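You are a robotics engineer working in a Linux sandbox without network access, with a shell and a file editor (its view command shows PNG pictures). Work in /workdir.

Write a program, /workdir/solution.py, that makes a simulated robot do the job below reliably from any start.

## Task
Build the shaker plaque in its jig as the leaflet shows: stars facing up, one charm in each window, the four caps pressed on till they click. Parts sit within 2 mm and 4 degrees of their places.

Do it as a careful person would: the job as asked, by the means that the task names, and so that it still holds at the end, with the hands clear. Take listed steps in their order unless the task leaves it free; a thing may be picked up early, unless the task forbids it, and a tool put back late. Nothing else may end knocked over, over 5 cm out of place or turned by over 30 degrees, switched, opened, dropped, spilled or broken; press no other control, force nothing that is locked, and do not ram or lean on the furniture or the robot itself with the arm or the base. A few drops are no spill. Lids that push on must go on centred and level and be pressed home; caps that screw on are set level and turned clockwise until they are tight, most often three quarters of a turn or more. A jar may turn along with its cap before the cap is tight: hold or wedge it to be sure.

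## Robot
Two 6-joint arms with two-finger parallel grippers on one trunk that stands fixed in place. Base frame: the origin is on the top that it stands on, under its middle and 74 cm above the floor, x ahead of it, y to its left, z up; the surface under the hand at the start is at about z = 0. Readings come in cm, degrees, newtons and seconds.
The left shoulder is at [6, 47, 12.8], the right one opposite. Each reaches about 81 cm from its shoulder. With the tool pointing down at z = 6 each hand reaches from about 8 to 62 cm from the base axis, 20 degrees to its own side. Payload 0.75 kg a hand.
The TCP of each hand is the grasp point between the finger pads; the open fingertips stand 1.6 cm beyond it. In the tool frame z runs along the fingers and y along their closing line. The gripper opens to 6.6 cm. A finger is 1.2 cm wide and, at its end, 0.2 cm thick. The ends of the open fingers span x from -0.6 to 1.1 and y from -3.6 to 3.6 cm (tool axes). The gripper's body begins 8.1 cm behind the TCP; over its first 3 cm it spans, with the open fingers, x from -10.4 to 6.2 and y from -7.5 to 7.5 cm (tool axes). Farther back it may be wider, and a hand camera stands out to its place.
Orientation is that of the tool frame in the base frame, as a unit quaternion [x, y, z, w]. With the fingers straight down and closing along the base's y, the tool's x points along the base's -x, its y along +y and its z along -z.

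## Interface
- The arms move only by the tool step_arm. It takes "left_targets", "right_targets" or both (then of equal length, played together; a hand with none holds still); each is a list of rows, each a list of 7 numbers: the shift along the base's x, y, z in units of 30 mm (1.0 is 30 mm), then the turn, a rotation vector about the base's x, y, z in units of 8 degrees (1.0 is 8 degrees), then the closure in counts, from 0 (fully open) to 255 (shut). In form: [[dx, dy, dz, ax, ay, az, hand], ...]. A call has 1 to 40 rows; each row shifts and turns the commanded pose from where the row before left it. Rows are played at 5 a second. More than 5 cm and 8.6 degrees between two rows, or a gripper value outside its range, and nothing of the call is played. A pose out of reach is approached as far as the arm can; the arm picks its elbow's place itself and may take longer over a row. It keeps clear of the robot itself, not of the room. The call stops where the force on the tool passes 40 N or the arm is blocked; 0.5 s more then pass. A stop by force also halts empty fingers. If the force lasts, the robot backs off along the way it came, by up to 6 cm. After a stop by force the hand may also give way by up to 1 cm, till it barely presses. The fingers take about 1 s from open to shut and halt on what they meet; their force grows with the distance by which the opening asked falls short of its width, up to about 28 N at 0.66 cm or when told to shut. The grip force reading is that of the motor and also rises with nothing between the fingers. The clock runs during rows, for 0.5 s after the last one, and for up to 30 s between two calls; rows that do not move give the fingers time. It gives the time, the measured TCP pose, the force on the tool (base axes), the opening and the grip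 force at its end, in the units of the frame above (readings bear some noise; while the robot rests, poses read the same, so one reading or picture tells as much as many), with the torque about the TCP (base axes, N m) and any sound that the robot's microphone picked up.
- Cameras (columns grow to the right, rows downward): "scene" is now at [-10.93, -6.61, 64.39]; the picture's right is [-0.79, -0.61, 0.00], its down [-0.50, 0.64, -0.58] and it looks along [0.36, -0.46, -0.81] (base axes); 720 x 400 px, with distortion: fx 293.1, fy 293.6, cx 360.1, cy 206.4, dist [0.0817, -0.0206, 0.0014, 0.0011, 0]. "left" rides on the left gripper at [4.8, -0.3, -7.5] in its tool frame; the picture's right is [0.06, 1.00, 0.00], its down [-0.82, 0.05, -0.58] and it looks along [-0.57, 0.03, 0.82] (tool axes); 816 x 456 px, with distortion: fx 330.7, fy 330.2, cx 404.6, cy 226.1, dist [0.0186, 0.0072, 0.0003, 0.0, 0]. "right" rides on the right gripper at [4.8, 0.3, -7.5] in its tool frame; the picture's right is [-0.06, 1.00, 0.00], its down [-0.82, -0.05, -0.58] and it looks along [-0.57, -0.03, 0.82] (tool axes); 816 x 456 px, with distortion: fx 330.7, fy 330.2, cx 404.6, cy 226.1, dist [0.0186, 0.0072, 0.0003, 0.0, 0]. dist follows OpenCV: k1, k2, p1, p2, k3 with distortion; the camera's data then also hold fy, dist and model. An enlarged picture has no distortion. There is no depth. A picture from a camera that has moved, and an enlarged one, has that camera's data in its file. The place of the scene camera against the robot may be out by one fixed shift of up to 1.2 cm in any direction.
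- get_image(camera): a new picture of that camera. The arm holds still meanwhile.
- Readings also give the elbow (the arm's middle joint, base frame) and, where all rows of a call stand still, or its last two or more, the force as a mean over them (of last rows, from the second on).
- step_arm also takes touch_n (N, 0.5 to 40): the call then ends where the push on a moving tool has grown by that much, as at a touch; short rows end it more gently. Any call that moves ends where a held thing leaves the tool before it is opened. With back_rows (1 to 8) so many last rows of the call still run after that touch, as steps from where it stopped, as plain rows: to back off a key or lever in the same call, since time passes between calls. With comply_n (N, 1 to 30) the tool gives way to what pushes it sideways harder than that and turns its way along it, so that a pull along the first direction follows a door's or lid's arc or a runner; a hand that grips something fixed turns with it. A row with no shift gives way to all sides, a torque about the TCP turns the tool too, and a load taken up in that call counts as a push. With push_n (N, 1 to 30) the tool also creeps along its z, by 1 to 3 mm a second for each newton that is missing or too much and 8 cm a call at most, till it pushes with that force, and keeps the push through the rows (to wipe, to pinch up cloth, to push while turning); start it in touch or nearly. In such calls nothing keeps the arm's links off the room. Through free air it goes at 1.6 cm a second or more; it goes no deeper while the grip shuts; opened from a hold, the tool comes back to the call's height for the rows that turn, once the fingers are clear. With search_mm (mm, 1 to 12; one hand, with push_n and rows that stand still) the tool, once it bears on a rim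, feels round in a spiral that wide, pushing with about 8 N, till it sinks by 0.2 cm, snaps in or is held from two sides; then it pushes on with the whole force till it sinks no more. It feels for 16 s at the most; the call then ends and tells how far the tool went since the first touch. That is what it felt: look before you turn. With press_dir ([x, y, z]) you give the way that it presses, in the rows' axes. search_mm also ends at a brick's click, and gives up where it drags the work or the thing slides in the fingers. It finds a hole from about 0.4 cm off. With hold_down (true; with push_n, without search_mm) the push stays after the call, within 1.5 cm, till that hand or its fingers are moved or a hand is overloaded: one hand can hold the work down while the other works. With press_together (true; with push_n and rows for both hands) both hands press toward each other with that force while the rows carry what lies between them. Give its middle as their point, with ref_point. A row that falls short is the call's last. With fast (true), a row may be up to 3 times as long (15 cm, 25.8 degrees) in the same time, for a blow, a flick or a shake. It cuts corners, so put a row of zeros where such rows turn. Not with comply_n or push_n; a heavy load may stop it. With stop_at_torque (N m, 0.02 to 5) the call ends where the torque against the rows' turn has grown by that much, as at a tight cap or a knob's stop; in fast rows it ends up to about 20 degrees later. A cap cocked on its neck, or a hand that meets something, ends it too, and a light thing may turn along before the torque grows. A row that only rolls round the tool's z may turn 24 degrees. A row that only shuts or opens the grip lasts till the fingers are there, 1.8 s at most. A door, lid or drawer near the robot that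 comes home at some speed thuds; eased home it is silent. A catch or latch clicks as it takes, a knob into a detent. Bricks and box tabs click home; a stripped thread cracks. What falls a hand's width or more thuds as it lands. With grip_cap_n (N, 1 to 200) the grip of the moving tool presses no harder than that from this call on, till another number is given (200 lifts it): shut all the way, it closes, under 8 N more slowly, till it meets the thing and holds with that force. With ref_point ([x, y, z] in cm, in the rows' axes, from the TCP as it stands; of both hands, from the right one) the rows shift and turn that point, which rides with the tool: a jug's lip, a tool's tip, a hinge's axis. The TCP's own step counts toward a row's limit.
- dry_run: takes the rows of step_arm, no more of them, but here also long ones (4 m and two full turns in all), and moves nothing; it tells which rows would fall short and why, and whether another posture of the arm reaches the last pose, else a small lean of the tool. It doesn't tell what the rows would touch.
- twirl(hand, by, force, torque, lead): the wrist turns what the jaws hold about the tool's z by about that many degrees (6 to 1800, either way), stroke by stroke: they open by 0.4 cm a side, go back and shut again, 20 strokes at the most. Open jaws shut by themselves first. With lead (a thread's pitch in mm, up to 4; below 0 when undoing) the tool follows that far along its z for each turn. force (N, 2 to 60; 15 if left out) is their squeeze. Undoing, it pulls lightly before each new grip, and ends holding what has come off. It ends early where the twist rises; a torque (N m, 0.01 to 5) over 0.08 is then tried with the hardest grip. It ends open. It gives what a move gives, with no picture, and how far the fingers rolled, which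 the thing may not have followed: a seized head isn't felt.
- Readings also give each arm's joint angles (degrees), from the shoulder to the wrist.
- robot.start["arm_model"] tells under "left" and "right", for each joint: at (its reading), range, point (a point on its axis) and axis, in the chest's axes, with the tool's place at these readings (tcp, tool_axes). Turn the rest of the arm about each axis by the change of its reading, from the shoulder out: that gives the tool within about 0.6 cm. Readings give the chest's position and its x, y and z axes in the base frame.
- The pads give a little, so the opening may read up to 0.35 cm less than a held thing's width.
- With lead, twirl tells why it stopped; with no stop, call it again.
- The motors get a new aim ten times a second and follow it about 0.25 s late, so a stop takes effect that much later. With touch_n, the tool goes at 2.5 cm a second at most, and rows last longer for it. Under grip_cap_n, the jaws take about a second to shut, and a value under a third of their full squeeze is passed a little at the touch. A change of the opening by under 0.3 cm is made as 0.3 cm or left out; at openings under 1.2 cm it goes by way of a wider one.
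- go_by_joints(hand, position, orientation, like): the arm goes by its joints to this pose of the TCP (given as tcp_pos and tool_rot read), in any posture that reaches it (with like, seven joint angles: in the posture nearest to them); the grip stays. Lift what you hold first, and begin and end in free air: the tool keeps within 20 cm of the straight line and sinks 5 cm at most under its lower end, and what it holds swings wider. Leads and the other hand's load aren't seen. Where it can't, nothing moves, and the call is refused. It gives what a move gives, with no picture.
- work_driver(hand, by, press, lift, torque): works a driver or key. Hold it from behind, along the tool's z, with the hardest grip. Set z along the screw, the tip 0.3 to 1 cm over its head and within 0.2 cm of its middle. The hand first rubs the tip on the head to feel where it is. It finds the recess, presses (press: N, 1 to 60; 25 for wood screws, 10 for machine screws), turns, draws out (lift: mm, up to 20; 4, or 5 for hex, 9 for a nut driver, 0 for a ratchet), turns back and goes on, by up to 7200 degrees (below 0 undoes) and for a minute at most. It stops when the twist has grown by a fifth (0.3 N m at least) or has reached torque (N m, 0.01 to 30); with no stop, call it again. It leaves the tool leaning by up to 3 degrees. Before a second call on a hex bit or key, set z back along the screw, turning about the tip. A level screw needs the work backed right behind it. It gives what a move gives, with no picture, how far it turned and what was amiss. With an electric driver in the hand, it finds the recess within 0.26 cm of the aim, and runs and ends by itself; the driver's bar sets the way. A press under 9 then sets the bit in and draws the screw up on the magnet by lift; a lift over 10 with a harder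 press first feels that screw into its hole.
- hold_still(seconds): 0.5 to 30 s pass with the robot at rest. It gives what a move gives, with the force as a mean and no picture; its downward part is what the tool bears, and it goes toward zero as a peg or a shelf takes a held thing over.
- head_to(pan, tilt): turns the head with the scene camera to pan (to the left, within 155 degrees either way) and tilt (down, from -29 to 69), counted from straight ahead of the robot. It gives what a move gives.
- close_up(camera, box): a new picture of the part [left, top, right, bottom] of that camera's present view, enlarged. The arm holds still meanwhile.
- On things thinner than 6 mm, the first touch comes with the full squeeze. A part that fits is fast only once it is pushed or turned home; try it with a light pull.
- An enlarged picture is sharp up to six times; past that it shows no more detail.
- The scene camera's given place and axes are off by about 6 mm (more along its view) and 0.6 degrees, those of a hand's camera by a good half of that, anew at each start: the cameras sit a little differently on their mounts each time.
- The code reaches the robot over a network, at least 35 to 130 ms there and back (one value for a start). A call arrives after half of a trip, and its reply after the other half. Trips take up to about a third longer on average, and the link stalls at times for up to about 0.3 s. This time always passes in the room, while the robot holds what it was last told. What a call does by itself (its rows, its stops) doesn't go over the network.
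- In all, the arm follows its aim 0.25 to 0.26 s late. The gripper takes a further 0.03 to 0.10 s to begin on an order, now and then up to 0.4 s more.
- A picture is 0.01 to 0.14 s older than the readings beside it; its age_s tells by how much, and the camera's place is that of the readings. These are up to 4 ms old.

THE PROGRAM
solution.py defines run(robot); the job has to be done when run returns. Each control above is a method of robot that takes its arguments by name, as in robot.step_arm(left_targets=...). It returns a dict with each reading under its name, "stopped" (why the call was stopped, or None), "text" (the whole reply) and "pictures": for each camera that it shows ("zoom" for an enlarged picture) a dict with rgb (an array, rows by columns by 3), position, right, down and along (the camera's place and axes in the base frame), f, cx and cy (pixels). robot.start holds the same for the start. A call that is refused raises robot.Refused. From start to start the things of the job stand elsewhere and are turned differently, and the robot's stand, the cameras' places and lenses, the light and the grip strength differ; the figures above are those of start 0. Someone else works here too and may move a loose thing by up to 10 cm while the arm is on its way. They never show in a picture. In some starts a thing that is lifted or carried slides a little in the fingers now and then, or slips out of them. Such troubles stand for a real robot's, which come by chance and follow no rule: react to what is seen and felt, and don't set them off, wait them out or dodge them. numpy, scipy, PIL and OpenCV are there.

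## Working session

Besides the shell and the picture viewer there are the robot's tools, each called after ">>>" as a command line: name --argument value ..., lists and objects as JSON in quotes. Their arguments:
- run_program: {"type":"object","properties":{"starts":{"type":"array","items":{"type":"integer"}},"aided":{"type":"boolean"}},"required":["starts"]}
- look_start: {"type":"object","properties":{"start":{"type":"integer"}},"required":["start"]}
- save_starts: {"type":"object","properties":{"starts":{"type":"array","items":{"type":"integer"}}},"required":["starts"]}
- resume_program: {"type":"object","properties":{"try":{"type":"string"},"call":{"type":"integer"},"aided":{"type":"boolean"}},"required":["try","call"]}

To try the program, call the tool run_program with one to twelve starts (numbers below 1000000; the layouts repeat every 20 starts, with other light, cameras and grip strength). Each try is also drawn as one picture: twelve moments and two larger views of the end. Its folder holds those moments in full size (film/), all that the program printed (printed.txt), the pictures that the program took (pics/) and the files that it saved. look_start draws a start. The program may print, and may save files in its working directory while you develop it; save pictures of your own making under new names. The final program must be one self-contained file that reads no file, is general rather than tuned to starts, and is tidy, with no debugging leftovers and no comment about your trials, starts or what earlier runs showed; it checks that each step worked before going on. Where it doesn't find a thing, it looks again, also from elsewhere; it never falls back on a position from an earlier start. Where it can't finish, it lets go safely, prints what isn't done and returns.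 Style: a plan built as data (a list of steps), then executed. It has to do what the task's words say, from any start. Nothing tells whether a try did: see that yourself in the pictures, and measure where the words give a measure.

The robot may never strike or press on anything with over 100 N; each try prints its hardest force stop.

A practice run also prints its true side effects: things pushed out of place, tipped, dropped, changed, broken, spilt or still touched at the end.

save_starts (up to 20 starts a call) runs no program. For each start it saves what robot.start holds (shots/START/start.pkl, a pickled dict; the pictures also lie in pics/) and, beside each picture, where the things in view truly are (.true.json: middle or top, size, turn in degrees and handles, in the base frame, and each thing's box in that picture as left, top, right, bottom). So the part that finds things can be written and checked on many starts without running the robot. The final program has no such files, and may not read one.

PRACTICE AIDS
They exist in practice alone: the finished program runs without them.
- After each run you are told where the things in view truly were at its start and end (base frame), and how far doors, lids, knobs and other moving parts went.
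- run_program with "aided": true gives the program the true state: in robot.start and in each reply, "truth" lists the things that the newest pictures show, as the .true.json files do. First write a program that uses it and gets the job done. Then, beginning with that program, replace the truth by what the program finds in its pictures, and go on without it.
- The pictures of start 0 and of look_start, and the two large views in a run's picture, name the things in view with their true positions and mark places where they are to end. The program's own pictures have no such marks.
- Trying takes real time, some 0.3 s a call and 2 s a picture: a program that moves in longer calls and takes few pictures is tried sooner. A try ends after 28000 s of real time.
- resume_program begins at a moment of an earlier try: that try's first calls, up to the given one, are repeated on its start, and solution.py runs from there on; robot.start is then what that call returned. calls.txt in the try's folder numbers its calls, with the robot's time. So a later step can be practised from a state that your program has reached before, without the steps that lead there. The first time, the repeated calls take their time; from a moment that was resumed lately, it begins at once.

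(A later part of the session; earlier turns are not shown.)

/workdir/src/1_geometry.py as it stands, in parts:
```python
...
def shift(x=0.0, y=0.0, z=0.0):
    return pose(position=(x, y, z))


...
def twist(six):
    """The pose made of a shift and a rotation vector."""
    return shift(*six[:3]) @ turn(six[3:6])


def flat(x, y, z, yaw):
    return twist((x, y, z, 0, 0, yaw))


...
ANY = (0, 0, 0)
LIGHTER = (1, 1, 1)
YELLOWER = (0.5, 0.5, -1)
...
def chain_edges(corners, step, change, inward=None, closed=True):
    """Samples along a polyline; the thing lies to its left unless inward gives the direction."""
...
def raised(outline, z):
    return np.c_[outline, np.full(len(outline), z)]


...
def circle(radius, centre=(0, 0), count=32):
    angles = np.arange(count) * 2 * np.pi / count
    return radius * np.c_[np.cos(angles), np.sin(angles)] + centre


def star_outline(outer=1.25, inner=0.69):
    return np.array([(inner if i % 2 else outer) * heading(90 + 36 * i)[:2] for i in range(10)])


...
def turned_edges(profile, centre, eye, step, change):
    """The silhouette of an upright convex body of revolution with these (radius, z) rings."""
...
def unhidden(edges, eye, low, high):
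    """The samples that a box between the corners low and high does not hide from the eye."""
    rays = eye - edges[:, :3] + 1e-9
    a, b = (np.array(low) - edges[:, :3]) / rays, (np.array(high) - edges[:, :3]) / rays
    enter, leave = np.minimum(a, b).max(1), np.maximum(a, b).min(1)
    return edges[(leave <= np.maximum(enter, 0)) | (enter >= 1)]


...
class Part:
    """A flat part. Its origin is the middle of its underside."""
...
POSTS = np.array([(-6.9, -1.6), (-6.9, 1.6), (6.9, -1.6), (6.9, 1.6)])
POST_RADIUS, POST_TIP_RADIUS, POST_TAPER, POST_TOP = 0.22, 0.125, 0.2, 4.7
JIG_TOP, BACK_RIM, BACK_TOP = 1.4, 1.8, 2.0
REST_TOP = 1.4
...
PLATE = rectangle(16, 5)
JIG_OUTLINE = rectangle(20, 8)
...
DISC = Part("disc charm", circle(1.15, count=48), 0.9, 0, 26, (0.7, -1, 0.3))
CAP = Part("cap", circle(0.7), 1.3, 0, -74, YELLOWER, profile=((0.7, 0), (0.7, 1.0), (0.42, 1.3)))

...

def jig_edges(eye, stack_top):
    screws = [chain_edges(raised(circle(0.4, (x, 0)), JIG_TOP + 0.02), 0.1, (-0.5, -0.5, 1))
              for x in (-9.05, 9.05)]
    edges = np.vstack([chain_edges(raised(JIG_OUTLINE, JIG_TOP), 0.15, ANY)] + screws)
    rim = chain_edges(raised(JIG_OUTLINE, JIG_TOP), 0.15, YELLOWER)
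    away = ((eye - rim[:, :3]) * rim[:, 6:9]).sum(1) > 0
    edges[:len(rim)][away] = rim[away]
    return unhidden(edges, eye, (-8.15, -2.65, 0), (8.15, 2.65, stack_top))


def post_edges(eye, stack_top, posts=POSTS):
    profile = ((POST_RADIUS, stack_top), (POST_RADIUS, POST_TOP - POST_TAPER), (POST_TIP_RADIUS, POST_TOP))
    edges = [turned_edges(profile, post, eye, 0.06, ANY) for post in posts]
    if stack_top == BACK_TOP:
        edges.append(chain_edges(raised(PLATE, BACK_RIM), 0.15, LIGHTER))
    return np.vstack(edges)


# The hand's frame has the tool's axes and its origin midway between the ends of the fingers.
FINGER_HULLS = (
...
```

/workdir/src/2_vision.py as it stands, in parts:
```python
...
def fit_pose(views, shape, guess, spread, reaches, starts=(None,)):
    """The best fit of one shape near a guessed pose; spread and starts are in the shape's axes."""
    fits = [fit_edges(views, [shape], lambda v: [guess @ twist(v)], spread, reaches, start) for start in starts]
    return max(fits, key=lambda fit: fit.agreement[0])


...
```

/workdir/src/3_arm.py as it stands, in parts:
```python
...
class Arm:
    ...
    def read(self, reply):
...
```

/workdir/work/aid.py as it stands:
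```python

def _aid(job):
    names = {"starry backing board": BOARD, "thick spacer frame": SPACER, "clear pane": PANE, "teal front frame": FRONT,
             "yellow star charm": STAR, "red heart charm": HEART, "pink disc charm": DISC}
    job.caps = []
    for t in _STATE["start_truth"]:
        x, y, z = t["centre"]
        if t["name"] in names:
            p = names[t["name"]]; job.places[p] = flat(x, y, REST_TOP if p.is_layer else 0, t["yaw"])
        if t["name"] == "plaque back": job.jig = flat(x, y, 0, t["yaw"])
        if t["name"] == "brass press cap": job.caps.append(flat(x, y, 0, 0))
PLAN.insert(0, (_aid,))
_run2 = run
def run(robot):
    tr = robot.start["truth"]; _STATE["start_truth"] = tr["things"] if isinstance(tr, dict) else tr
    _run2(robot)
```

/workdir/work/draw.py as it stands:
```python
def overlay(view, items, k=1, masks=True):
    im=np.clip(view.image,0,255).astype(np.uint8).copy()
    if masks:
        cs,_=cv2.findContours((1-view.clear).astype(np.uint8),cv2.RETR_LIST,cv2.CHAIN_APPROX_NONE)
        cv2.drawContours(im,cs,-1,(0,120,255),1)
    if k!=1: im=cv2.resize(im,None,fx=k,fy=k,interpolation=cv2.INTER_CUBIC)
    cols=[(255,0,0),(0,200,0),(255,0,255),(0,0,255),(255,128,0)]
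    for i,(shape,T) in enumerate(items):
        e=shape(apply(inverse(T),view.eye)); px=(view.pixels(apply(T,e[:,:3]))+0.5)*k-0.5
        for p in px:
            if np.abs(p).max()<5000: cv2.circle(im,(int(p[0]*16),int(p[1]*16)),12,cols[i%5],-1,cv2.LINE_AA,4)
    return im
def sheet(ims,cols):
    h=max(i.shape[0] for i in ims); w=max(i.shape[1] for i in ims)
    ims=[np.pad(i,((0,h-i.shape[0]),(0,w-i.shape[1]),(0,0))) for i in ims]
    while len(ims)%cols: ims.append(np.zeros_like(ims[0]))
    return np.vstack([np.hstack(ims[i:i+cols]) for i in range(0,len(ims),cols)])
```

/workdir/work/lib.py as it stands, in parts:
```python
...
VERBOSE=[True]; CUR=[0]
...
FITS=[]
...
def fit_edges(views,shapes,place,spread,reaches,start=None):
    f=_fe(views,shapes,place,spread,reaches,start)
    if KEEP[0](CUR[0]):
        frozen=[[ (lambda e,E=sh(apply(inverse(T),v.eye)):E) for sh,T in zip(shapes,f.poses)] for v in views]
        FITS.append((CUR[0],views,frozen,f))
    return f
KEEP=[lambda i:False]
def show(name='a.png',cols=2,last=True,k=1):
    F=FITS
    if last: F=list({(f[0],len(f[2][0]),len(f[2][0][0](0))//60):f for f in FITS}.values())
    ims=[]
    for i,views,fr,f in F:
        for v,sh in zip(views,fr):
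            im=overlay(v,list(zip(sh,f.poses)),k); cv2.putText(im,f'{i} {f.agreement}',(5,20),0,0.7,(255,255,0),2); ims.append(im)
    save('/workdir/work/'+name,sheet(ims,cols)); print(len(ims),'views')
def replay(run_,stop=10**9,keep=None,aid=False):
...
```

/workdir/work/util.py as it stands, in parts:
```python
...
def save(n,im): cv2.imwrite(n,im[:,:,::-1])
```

View /workdir/work/a.png

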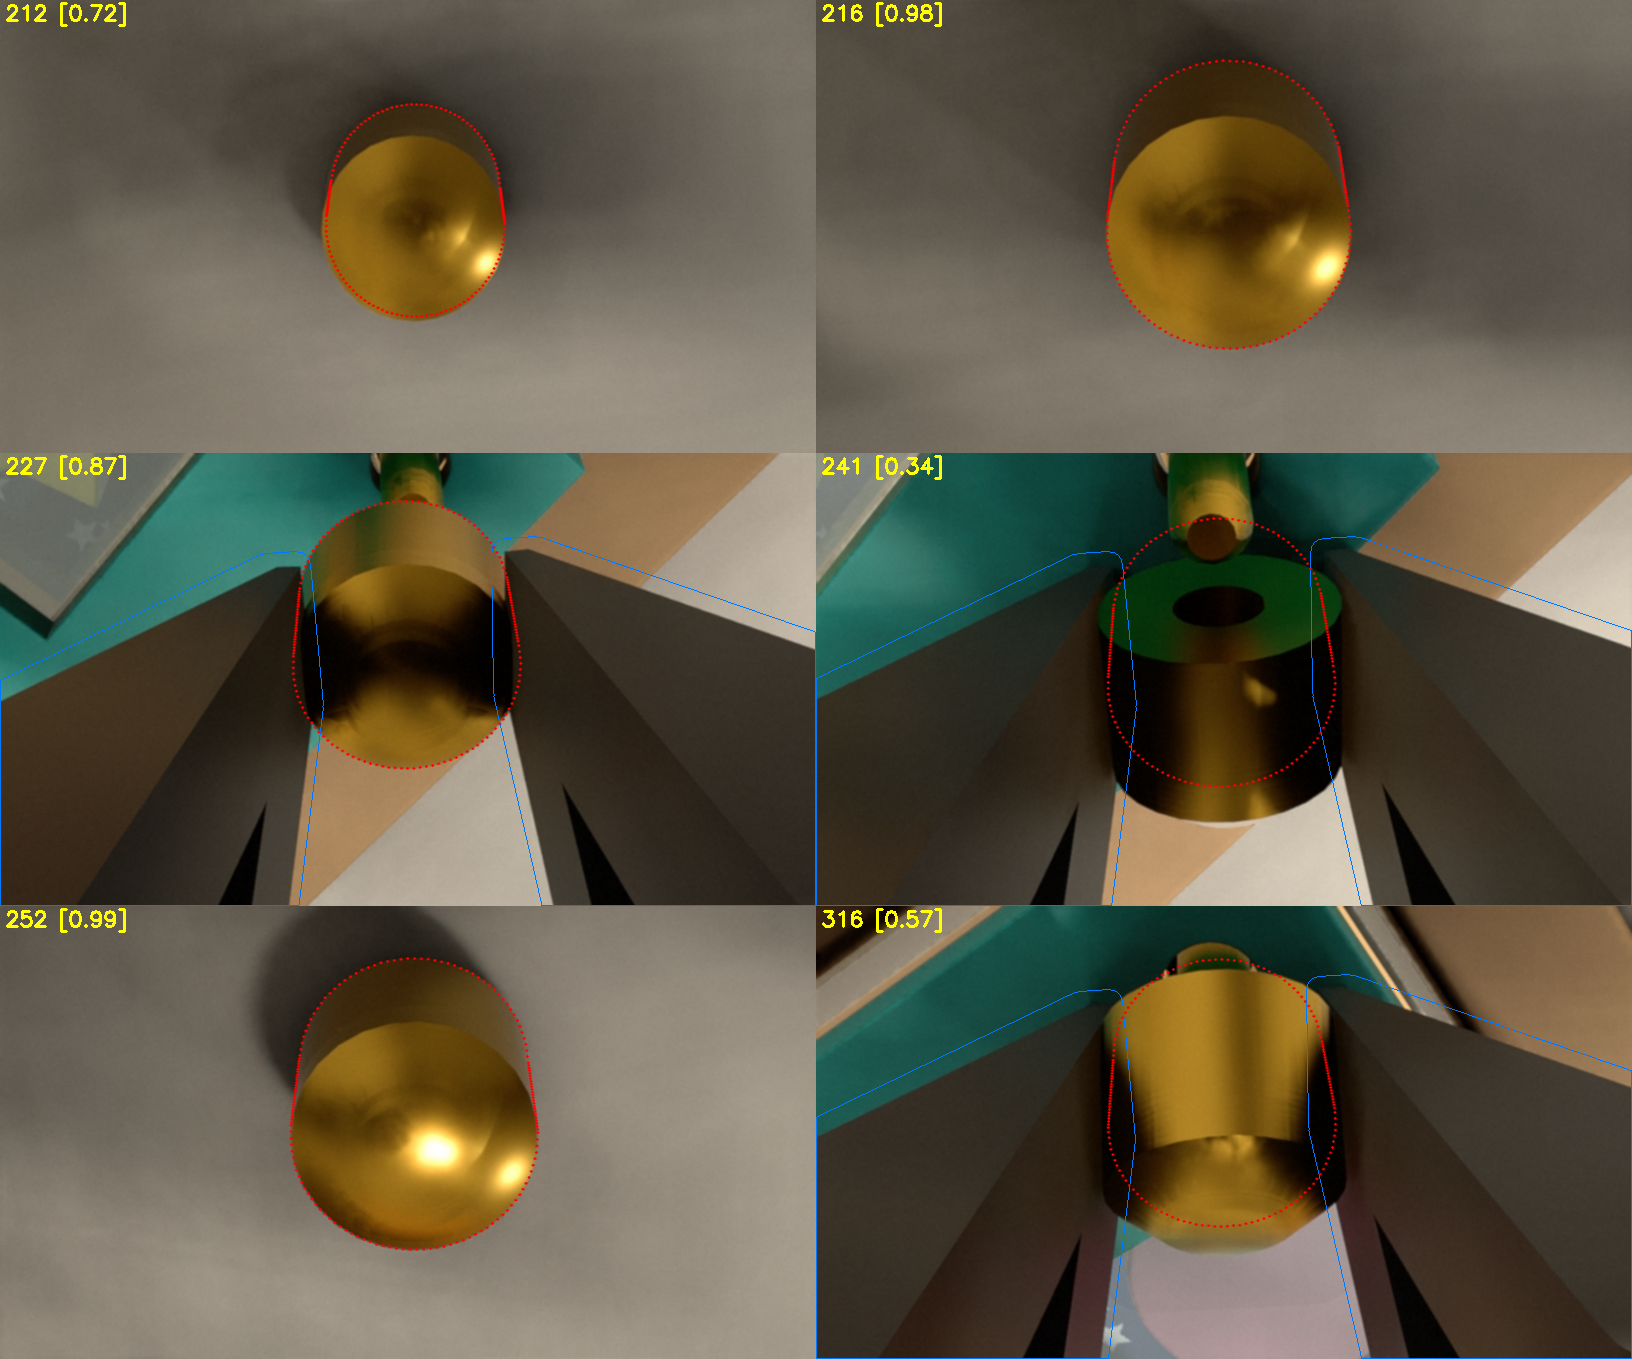

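```bash
cd /workdir/work && cat > t3.py <<'EOF'
from lib import *
np.set_printoptions(precision=3)
VERBOSE[0]=False
replay('010',360,keep=range(400),aid=True)
F={}
for i,views,fr,f in FITS: F[i]=(views,f)
def S(x=1,y=1,z=1): return np.diag([x,y,z,1.])
# jig: one set of views with the bare back
def jigfit(views,T,top):
    rim=lambda e: jig_edges(e,top)[(np.abs(jig_edges(e,top)[:,2]-JIG_TOP)<1e-6)]
    scr=lambda e: jig_edges(e,top)[(np.abs(jig_edges(e,top)[:,2]-JIG_TOP)>1e-6)]
    tips=lambda e: np.vstack([chain_edges(raised(circle(0.125,p),POST_TOP),0.03,ANY) for p in POSTS])
    def sides(e):
        E=post_edges(e,top+1e-6); return E[(E[:,2]>top+0.3)&(E[:,2]<POST_TOP-0.4)]
    shapes=[rim,scr,tips,sides]+([lambda e:chain_edges(raised(PLATE,BACK_RIM),0.15,LIGHTER)] if top==BACK_TOP else [])
    def place(v):
        J=T@twist(v[:6]); B=J@flat(v[6],v[7],0,v[8])
        return [J@S(1+v[9]/20,1+v[10]/8),J@shift(z=v[11])@S(1+v[12]/9.05),B@shift(z=v[13]),B,B@shift(z=v[14])][:len(shapes)]
    f=fit_edges(views,shapes,place,[.2,.2,.2,.3,.3,.3,.05,.05,.3,.2,.2,.1,.1,.2,.2],(0.15,0.1,0.06,0.04))
    print(f.agreement,'pose',f.values[:9],'\n    dL dW screwz screwx tipz rimz',f.values[9:],np.sqrt(np.diag(np.linalg.inv(f.information)))[9:])
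    return f,shapes
KEEP[0]=lambda i:False
J=F[18][1].poses[0]
for i,top in ((18,BACK_TOP),(46,2.3),(155,3.3),(181,3.6)): f,sh=jigfit(F[i][0],J,top)
f,sh=jigfit([F[i][0][0] for i in (2,4,6,8,10,12,14)],J,BACK_TOP)
f,sh=jigfit(F[18][0],J,BACK_TOP)
ims=[overlay(v,list(zip(sh,f.poses)),2) for v in F[18][0][1:]]
save('a.png',sheet(ims,1))
EOF
python t3.py
```

```text
[0.97  0.845 0.736 0.789 0.96 ] pose [-0.008  0.003 -0.025 -0.087  0.099 -0.028  0.007  0.002  0.034] 
    dL dW screwz screwx tipz rimz [ 0.008  0.019  0.055 -0.04  -0.076  0.011] [0.068 0.03  0.032 0.032 0.054 0.054]
[0.99  1.    0.721 0.626] pose [-0.006  0.007 -0.01   0.22  -0.014  0.005 -0.006 -0.012  0.118] 
    dL dW screwz screwx tipz rimz [ 0.024  0.008  0.091 -0.018 -0.06   0.   ] [0.099 0.039 0.03  0.046 0.077 0.2  ]
[0.992 1.    0.716 0.777] pose [ 0.015  0.006  0.024  0.067 -0.06   0.023  0.03   0.019 -0.394] 
    dL dW screwz screwx tipz rimz [-0.038 -0.028  0.028 -0.058 -0.123  0.   ] [0.072 0.03  0.092 0.034 0.056 0.2  ]
[0.928 1.    0.702 0.808] pose [ 0.007  0.011  0.046  0.089 -0.028 -0.075  0.035  0.002 -0.308] 
    dL dW screwz screwx tipz rimz [-0.042 -0.034  0.019 -0.062 -0.127  0.   ] [0.072 0.033 0.092 0.034 0.056 0.2  ]
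[0.63  0.657 0.513 0.677 0.645] pose [-0.003  0.03  -0.032  0.326 -0.188 -0.039 -0.016 -0.002  0.036] 
    dL dW screwz screwx tipz rimz [ 0.024 -0.018  0.054 -0.016 -0.086 -0.032] [0.012 0.009 0.028 0.013 0.019 0.015]
[0.97  0.845 0.736 0.789 0.96 ] pose [-0.008  0.003 -0.025 -0.087  0.099 -0.028  0.007  0.002  0.034] 
    dL dW screwz screwx tipz rimz [ 0.008  0.019  0.055 -0.04  -0.076  0.011] [0.068 0.03  0.032 0.032 0.054 0.054]
```

View /workdir/work/a.png

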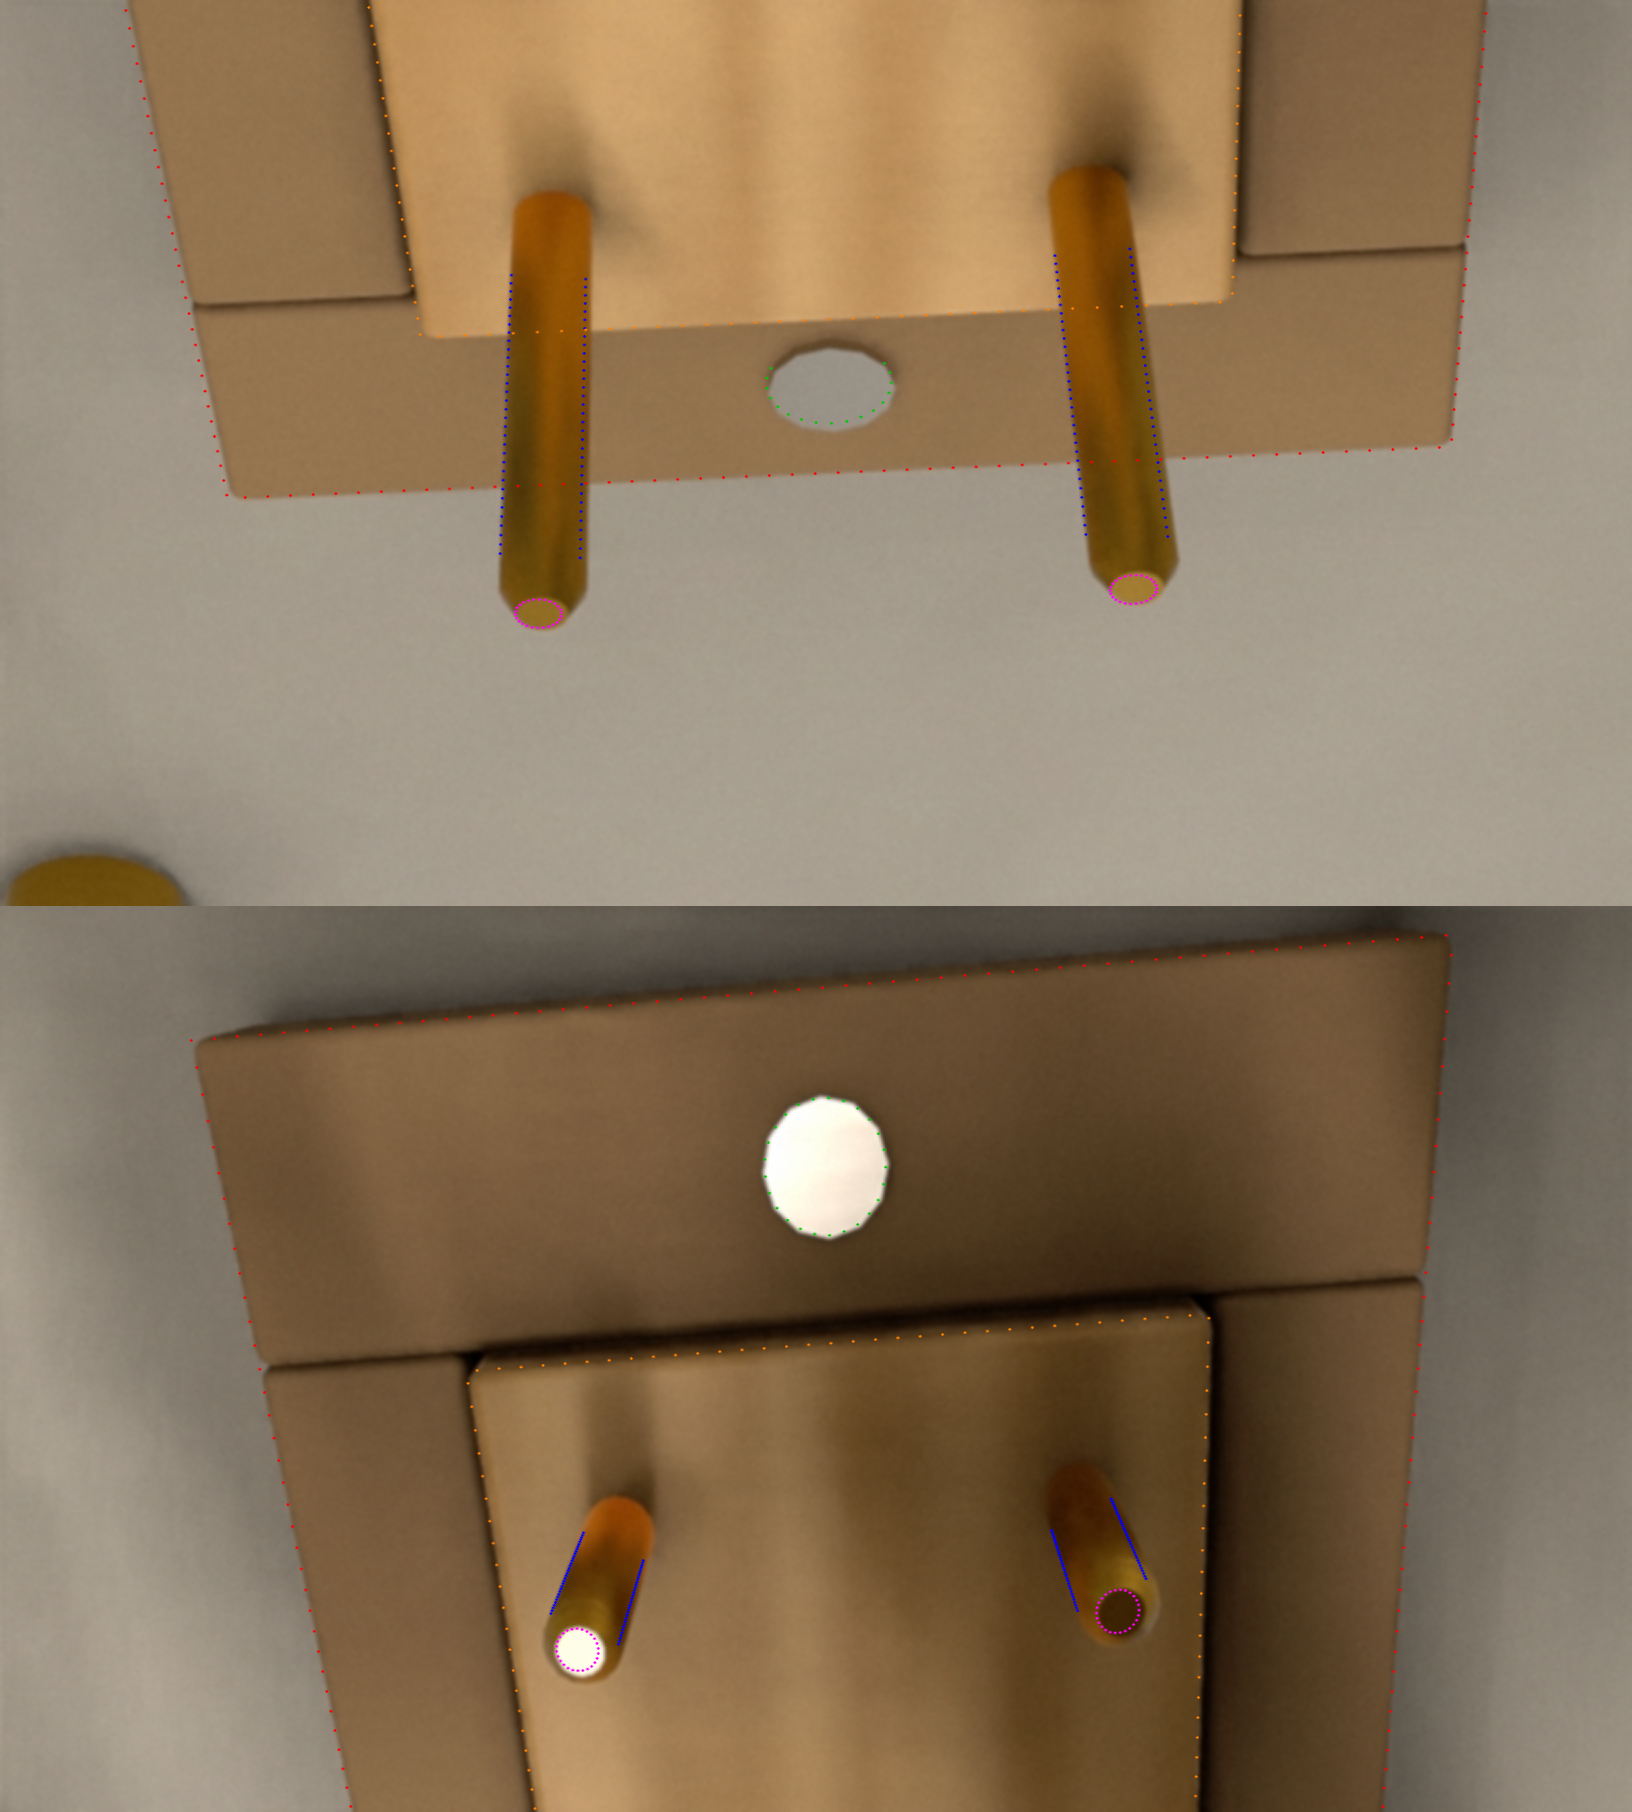

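```bash
cd /workdir/work && cat > t3.py <<'EOF'
from lib import *
np.set_printoptions(precision=3)
VERBOSE[0]=False
replay('010',360,keep=range(400),aid=True)
F={}
for i,views,fr,f in FITS: F[i]=(views,f)
def S(x=1,y=1,z=1): return np.diag([x,y,z,1.])
def jigfit(views,T,top):
    def rim(e):
        E=chain_edges(raised(JIG_OUTLINE,0),0.15,YELLOWER); E=E[((e-E[:,:3])*E[:,6:9]).sum(1)>0]
        return unhidden(E,e,(-8.15,-2.65,-1.5),(8.15,2.65,top-1.5))
    def scr(x): return lambda e: unhidden(chain_edges(raised(circle(.42),0),.05,(-.5,-.5,1)),e,(-8.15-x,-2.65,-1.5),(8.15-x,2.65,top-1.55))
    tip=lambda e: chain_edges(raised(circle(0.14),POST_TOP),0.02,ANY)
    def side(e):
        E=turned_edges(((.24,top),(.24,4.5)),(0,0),e,.04,ANY); return E[(E[:,2]>top+0.1)&(E[:,2]<4.45)]
    def back(e):
        E=chain_edges(raised(PLATE,0),0.15,LIGHTER); return E[((e-E[:,:3])*E[:,6:9]).sum(1)>0]
    shapes=[rim,scr(-9),scr(9)]+[tip]*4+[side]*4+([back] if top==BACK_TOP else [])
    def place(v):
        J=T@twist(v[:6]); B=J@flat(v[6],v[7],0,v[8]); a=1+v[15]/.42; b=1+v[16]/.14; c=1+v[17]/.24
        return ([J@shift(z=1.5+v[13])@S(1+v[9]/20,1+v[10]/8)]+[J@shift(s*(9+v[12]),0,1.6+v[11])@S(a,a) for s in(-1,1)]
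          +[B@shift(*p)@S(b,b) for p in POSTS]+[B@shift(*p)@S(c,c) for p in POSTS]+[B@shift(z=1.9+v[14])])[:len(shapes)]
    f=fit_edges(views,shapes,place,[.2,.2,.2,.3,.3,.3,.05,.05,.3,.2,.2,.1,.1,.2,.2,.05,.05,.05],(0.15,0.1,0.06,0.04,.03))
    print(f.agreement.round(1),'pose',f.values[:9],'\n    dL dW screwz screwx rimz backz rs rt rp',f.values[9:])
    return f,shapes
KEEP[0]=lambda i:False
J=F[18][1].poses[0]@shift(z=-0.09)
for i,top in ((18,BACK_TOP),(46,2.3),(155,3.3),(181,3.6)): f,sh=jigfit(F[i][0],J,top)
f,sh=jigfit(F[18][0]+F[46][0][1:],J,2.3)
# caps
for a,b in ((212,216),(248,252),(283,287),(323,327)):
    views=F[a][0]+F[b][0]; T=F[b][1].poses[0].copy(); T=flat(T[0,3]+.05,T[1,3]+.07,-0.1,0)
    sh=[lambda e:turned_edges(((.72,0),(.72,1.0)),(0,0),e,.03,YELLOWER)]
    f=fit_edges(views,sh,lambda v:[T@shift(*v[:3])@S(1+v[3]/.72,1+v[3]/.72,1+v[4])],[.3,.3,.3,.05,.2],(.2,.1,.05,.03))
    print('cap',f.agreement,f.poses[0][:3,3],f.values[3:],np.sqrt(np.diag(np.linalg.inv(f.information))))
    f=fit_edges(views,sh,lambda v:[T@shift(*v[:3])@S(1+v[3]/.72,1+v[3]/.72,1+v[4])],[.3,.3,.003,.05,.2],(.2,.1,.05,.03))
    print('   z fixed',f.agreement,f.poses[0][:3,3],f.values[3:])
FITS.clear(); replay('010',100,keep=(76,80,90,99),aid=True); show()
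EOF
python t3.py
```

```text
[1.  1.  1.  0.7 0.7 1.  1.  1.  1.  0.9 1.  1. ] pose [ 0.002 -0.002  0.002  0.056 -0.046  0.007  0.008 -0.002 -0.001] 
    dL dW screwz screwx rimz backz rs rt rp [-0.    -0.01   0.023  0.01  -0.001  0.001 -0.019 -0.    -0.002]
[1.  1.  1.  1.  0.  1.  0.  1.  0.  1.  0.7] pose [-0.006  0.002  0.003  0.217 -0.017  0.015  0.009 -0.01  -0.034] 
    dL dW screwz screwx rimz backz rs rt rp [-0.003 -0.007  0.017  0.014 -0.003  0.    -0.02   0.002  0.005]
[1.  0.  1.  0.7 0.6 1.  1.  1.  1.  1.  1. ] pose [ 0.036  0.007 -0.012  0.08  -0.068  0.024  0.011  0.001 -0.4  ] 
    dL dW screwz screwx rimz backz rs rt rp [ 0.015 -0.027  0.002 -0.029  0.023  0.    -0.016 -0.001 -0.001]
[0.9 0.  1.  0.7 0.7 0.9 1.  1.  1.  1.  1. ] pose [ 0.026  0.013  0.005  0.071 -0.035 -0.085  0.012 -0.018 -0.299] 
    dL dW screwz screwx rimz backz rs rt rp [ 0.015 -0.03   0.    -0.032  0.024  0.    -0.017 -0.    -0.001]
[1.  1.  1.  0.8 0.7 1.  1.  1.  1.  0.9 1. ] pose [-0.009  0.001  0.003  0.115 -0.059  0.001  0.019 -0.001  0.008] 
    dL dW screwz screwx rimz backz rs rt rp [-0.005 -0.005  0.009  0.019 -0.005  0.    -0.019 -0.001 -0.001]
cap [0.984] [ 40.247 -12.369   0.006] [-0.     0.033] [0.008 0.007 0.036 0.003 0.019]
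   z fixed [0.991] [ 40.266 -12.351  -0.1  ] [0.001 0.073]
cap [0.979] [ 19.553 -29.57   -0.123] [-0.002  0.068] [0.006 0.005 0.025 0.002 0.016]
   z fixed [0.984] [ 19.548 -29.575  -0.1  ] [-0.002  0.06 ]
cap [0.995] [34.12  -6.133 -0.097] [0.004 0.05 ] [0.006 0.01  0.034 0.002 0.015]
   z fixed [0.995] [34.121 -6.132 -0.1  ] [0.004 0.051]
cap [0.993] [26.217 -1.005  0.125] [-0.007  0.033] [0.006 0.014 0.049 0.003 0.018]
   z fixed [0.995] [26.242 -0.948 -0.1  ] [0.001 0.095]Traceback (most recent call last):
  File "/workdir/work/t3.py", line 38, in <module>
    FITS.clear(); replay('010',100,keep=(76,80,90,99),aid=True); show()
                  ~~~~~~^^^^^^^^^^^^^^^^^^^^^^^^^^^^^^^^^^^^^^^
  File "/workdir/work/lib.py", line 63, in replay
    try: run(r)
         ~~~^^^
  File "<string>", line 16, in run
  File "<string>", line 16, in run
  File "<string>", line 16, in run
  [Previous line repeated 995 more times]
RecursionError: maximum recursion depth exceeded
```

View /workdir/work/a.png

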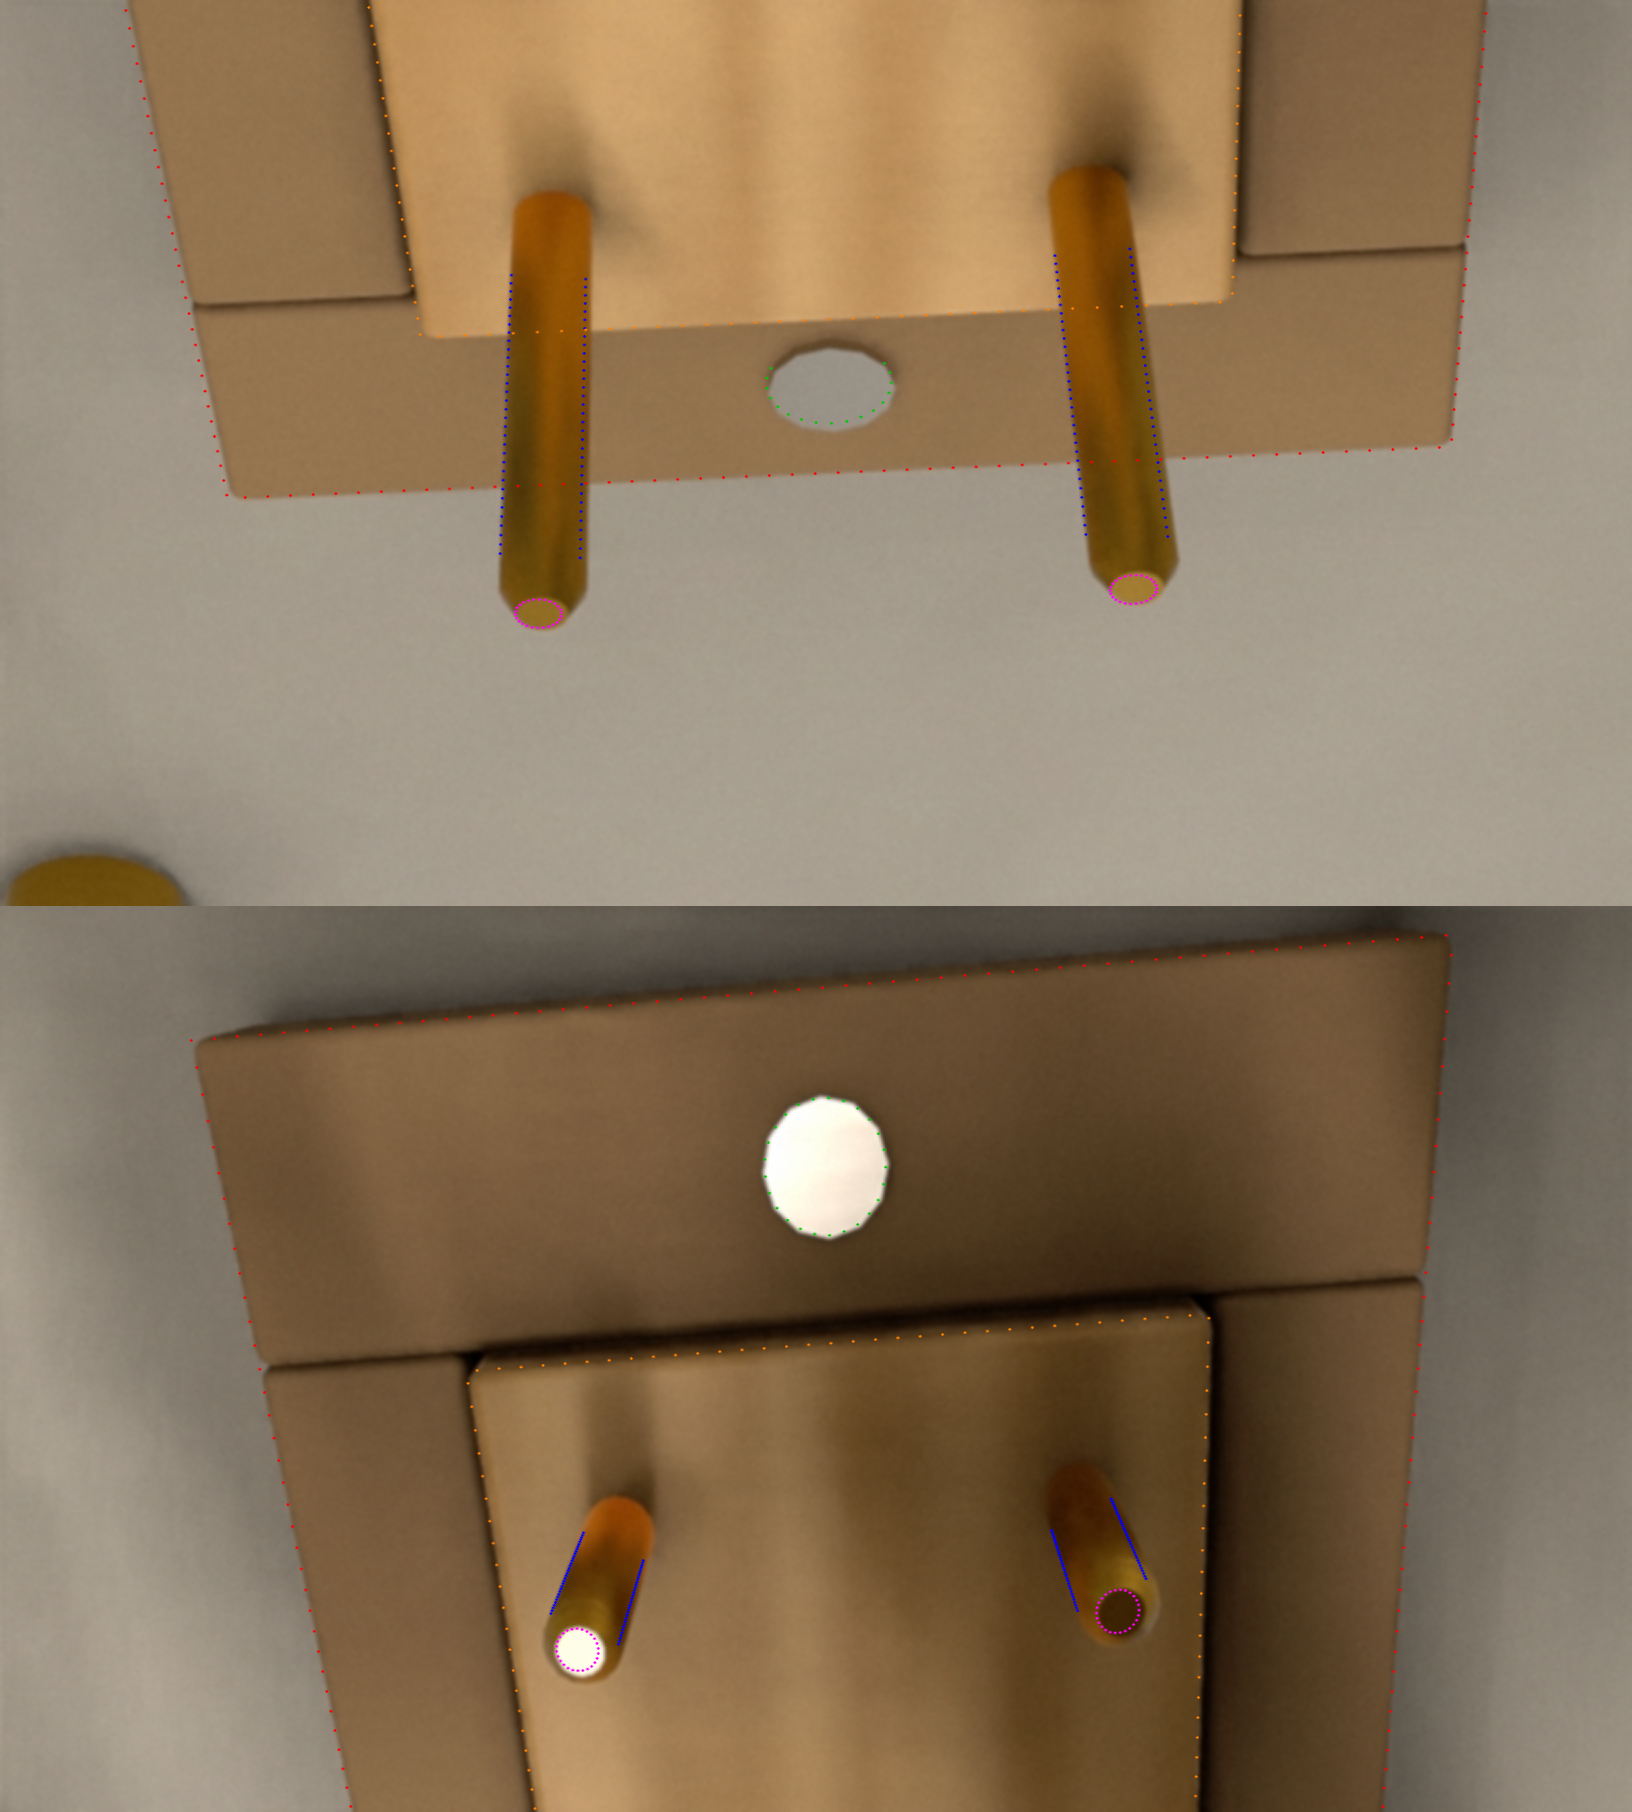

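```bash
cd /workdir && python - <<'EOF'
p='src/1_geometry.py'; s=open(p).read()
s=s.replace("0.22, 0.125, 0.2, 4.7","0.24, 0.14, 0.2, 4.7")
s=s.replace("JIG_TOP, BACK_RIM, BACK_TOP = 1.4, 1.8, 2.0","JIG_RIM, JIG_TOP, BACK_RIM, BACK_TOP = 1.5, 1.6, 1.9, 2.0")
s=s.replace('CAP = Part("cap", circle(0.7), 1.3, 0, -74, YELLOWER, profile=((0.7, 0), (0.7, 1.0), (0.42, 1.3)))','CAP = Part("cap", circle(0.72), 1.3, 0, -74, YELLOWER, profile=((0.72, 0), (0.72, 1.05), (0.42, 1.3)))')
a=s.index("def jig_edges"); b=s.index("# The hand's frame")
s=s[:a]+'''def far_rim(outline, z, eye, change):
    """The stretches of a bevelled rim that stand out against what lies behind them."""
    edges = chain_edges(raised(outline, z), 0.15, change)
    return edges[((eye - edges[:, :3]) * edges[:, 6:9]).sum(1) > -0.5]


def jig_edges(eye, stack_top):
    screws = [chain_edges(raised(circle(0.4, (x, 0)), JIG_TOP + 0.02), 0.08, (-0.5, -0.5, 1)) for x in (-9, 9)]
    edges = np.vstack([far_rim(JIG_OUTLINE, JIG_RIM, eye, YELLOWER)] + screws)
    return unhidden(edges, eye, (-8.15, -2.65, 0), (8.15, 2.65, stack_top))


def post_edges(eye, stack_top, posts=POSTS):
    edges = [far_rim(PLATE, BACK_RIM, eye, LIGHTER)] if stack_top == BACK_TOP else []
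    for post in posts:
        shaft = turned_edges(((POST_RADIUS, stack_top), (POST_RADIUS, POST_TOP - POST_TAPER)), post, eye, 0.06, ANY)
        edges += [shaft[shaft[:, 2] < POST_TOP - POST_TAPER - 0.05],
                  chain_edges(raised(circle(POST_TIP_RADIUS, post), POST_TOP), 0.04, ANY)]
    return np.vstack(edges)


'''+s[b:]
open(p,'w').write(s)
p='work/lib.py'; s=open(p).read()
s=s.replace("    if aid:\n","    if aid and '_aid' not in globals():\n")
open(p,'w').write(s)
EOF
cd work; cat > t3.py <<'EOF'
from lib import *
np.set_printoptions(precision=3)
VERBOSE[0]=True
_n=note
def note2(*a):
    if a[0] in('calib','measure','posts'): _n(*a)
import lib; lib.note=note2
replay('010',330,keep=range(400),aid=True)
F={}
for i,views,fr,f in FITS: F[i]=(views,f)
lib.KEEP[0]=lambda i:False
for a,b in ((76,80),):
    views=F[a][0]+F[b][0]; T=F[b][1].poses[0].copy()
    for R in (1.25,1.27,1.3):
      for r in (.66,.69,.72):
        P=Part('s',star_outline(R,r),.9,72,0,YELLOWER)
        f=fit_pose(views,P.edges,T,(.2,.2,.2,.1,.1,3),(.15,.08,.04,.03))
        print(R,r,f.agreement,f.poses[0][:3,3])
FITS[:]=[f for f in FITS if f[0] in (80,90)]; show()
EOF
python t3.py
```

```text
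2 calib 0 [0.976 0.977] [-0.851  1.434  0.385  3.758  1.355 -1.914] [-0.008 -0.012 -0.031] 1.00
4 calib 1 [0.995 0.962] [-0.08   0.054  0.005 -0.076  0.065  0.083] [ 0.005 -0.001 -0.05 ] 1.00
6 calib 2 [0.878 0.676] [ 0.093 -0.017  0.107 -0.906 -0.022  0.499] [-0.002 -0.004  0.077] 1.00
8 calib 3 [0.937 0.964] [-0.04  -0.026 -0.02   0.031  0.512  0.061] [-0.016 -0.017 -0.003] 1.00
10 calib 4 [1.    0.958] [ 0.01  -0.059 -0.029 -0.005  0.298 -0.002] [-0.004 -0.014  0.004] 1.00
12 calib 5 [0.964 0.934] [-0.002  0.001  0.001 -0.221  0.038 -0.068] [-0.004 -0.006 -0.006] 1.00
14 calib 6 [0.814 0.799] [ 0.071 -0.201 -0.114  0.671 -0.007  0.14 ] [-0.015 -0.014 -0.055] 1.00
18 posts [0.974 0.94 ] [ 0.007 -0.02   0.033  0.088  0.102 -0.021  0.001 -0.005  0.01 ]
21 measure starry board 0.91 [0.854] [-0.048 -0.045 -0.003  0.004  0.057 -0.274] [ 38.194 -23.798   1.397] 86.73
46 posts [0.998 0.869] [-0.014 -0.016  0.027  0.117 -0.061  0.039 -0.002 -0.013 -0.042]
49 measure spacer frame 0.32 [0.857] [ 0.036 -0.109 -0.001 -0.023  0.058  0.049] [ 20.794 -43.713   1.399] 90.05
76 measure star charm 0.89 [0.58] [-0.048 -0.006  0.009  0.013  0.002 -2.507] [ 44.493 -19.744   0.009] 13.49
80 measure star charm 0.90 [0.667] [-0.094 -0.008  0.128  0.004  0.004 -2.795] [ 44.467 -19.777   0.137] 13.21
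99 measure star charm 0.91 [0.621] [-0.095  0.069  0.126  0.014  0.008 -2.245] [ 27.755 -19.034   2.449] 53.76
103 measure heart charm 0.95 [0.957] [ 0.049 -0.001  0.007 -0.002  0.007  1.686] [18.511 -8.658  0.007] -78.31
107 measure heart charm 0.93 [0.953] [ 0.033 -0.002 -0.011 -0.024  0.01   1.652] [18.517 -8.688 -0.004] -78.35
127 measure heart charm 0.86 [0.959] [ 0.024  0.042  0.003  0.053  0.038 -2.209] [ 27.598 -23.201   2.33 ] -90.21
131 measure disc charm 0.95 [0.99] [-0.041  0.013 -0.042  0.034 -0.097  0.269] [ 35.897 -10.75   -0.042] 0.27
135 measure disc charm 0.94 [0.98] [-0.05  -0.01  -0.004  0.034 -0.081  0.259] [ 35.884 -10.722  -0.046] 0.26
151 measure disc charm 0.86 [0.662] [-0.057 -0.052 -0.076 -0.025  0.013  0.151] [ 27.784 -27.322   2.255] 0.15
155 posts [0.912 0.872] [-0.003 -0.013  0.009  0.082  0.109 -0.011  0.039 -0.004 -0.384]
158 measure clear pane 0.50 [0.856] [-0.181  0.022  0.009 -0.002  0.011  1.225] [ 30.111 -43.459   1.409] 85.23
181 posts [0.832 0.827] [-0.01  -0.012  0.024  0.055  0.149 -0.115  0.034 -0.021 -0.292]
184 measure teal front frame 0.81 [0.976] [-0.034 -0.071  0.04  -0.009  0.221  0.864] [ 39.058 -43.578   1.44 ] 93.86
212 measure cap 0.93 [0.976] [-0.047  0.01   0.021  0.004 -0.012  0.391] [ 40.245 -12.36    0.021] 0.39
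216 measure cap 0.89 [0.982] [-0.036 -0.03   0.004 -0.021 -0.052 -0.3  ] [ 40.239 -12.36    0.025] -0.30
248 measure cap 0.86 [0.976] [-0.045 -0.019 -0.02  -0.054 -0.03  -0.084] [ 19.523 -29.527  -0.02 ] -0.08
252 measure cap 0.84 [0.982] [-0.047 -0.031  0.01  -0.059 -0.024 -0.034] [ 19.506 -29.528  -0.01 ] -0.03
283 measure cap 0.91 [0.976] [-0.024 -0.027  0.006 -0.012 -0.011  0.467] [34.106 -6.135  0.006] 0.47
287 measure cap 0.90 [1.] [-0.051 -0.038  0.004 -0.005 -0.019  0.068] [34.086 -6.142  0.01 ] 0.07
323 measure cap 0.91 [0.976] [-0.054 -0.032  0.026  0.001 -0.003 -0.387] [26.239 -0.939  0.026] -0.39
327 measure cap 0.89 [1.] [-0.043 -0.015 -0.007  0.     0.004  0.016] [26.226 -0.925  0.019] 0.02
1.25 0.66 [0.566] [ 44.438 -19.817   0.287]
1.25 0.69 [0.69] [ 44.458 -19.796   0.244]
1.25 0.72 [0.827] [ 44.478 -19.78    0.188]
1.27 0.66 [0.538] [ 44.458 -19.795   0.213]
1.27 0.69 [0.679] [ 44.468 -19.785   0.204]
1.27 0.72 [0.861] [ 44.493 -19.753   0.112]
1.3 0.66 [0.537] [ 44.478 -19.77    0.14 ]
1.3 0.69 [0.677] [ 44.486 -19.765   0.145]
1.3 0.72 [0.861] [ 44.509 -19.737   0.052]
2 views
```

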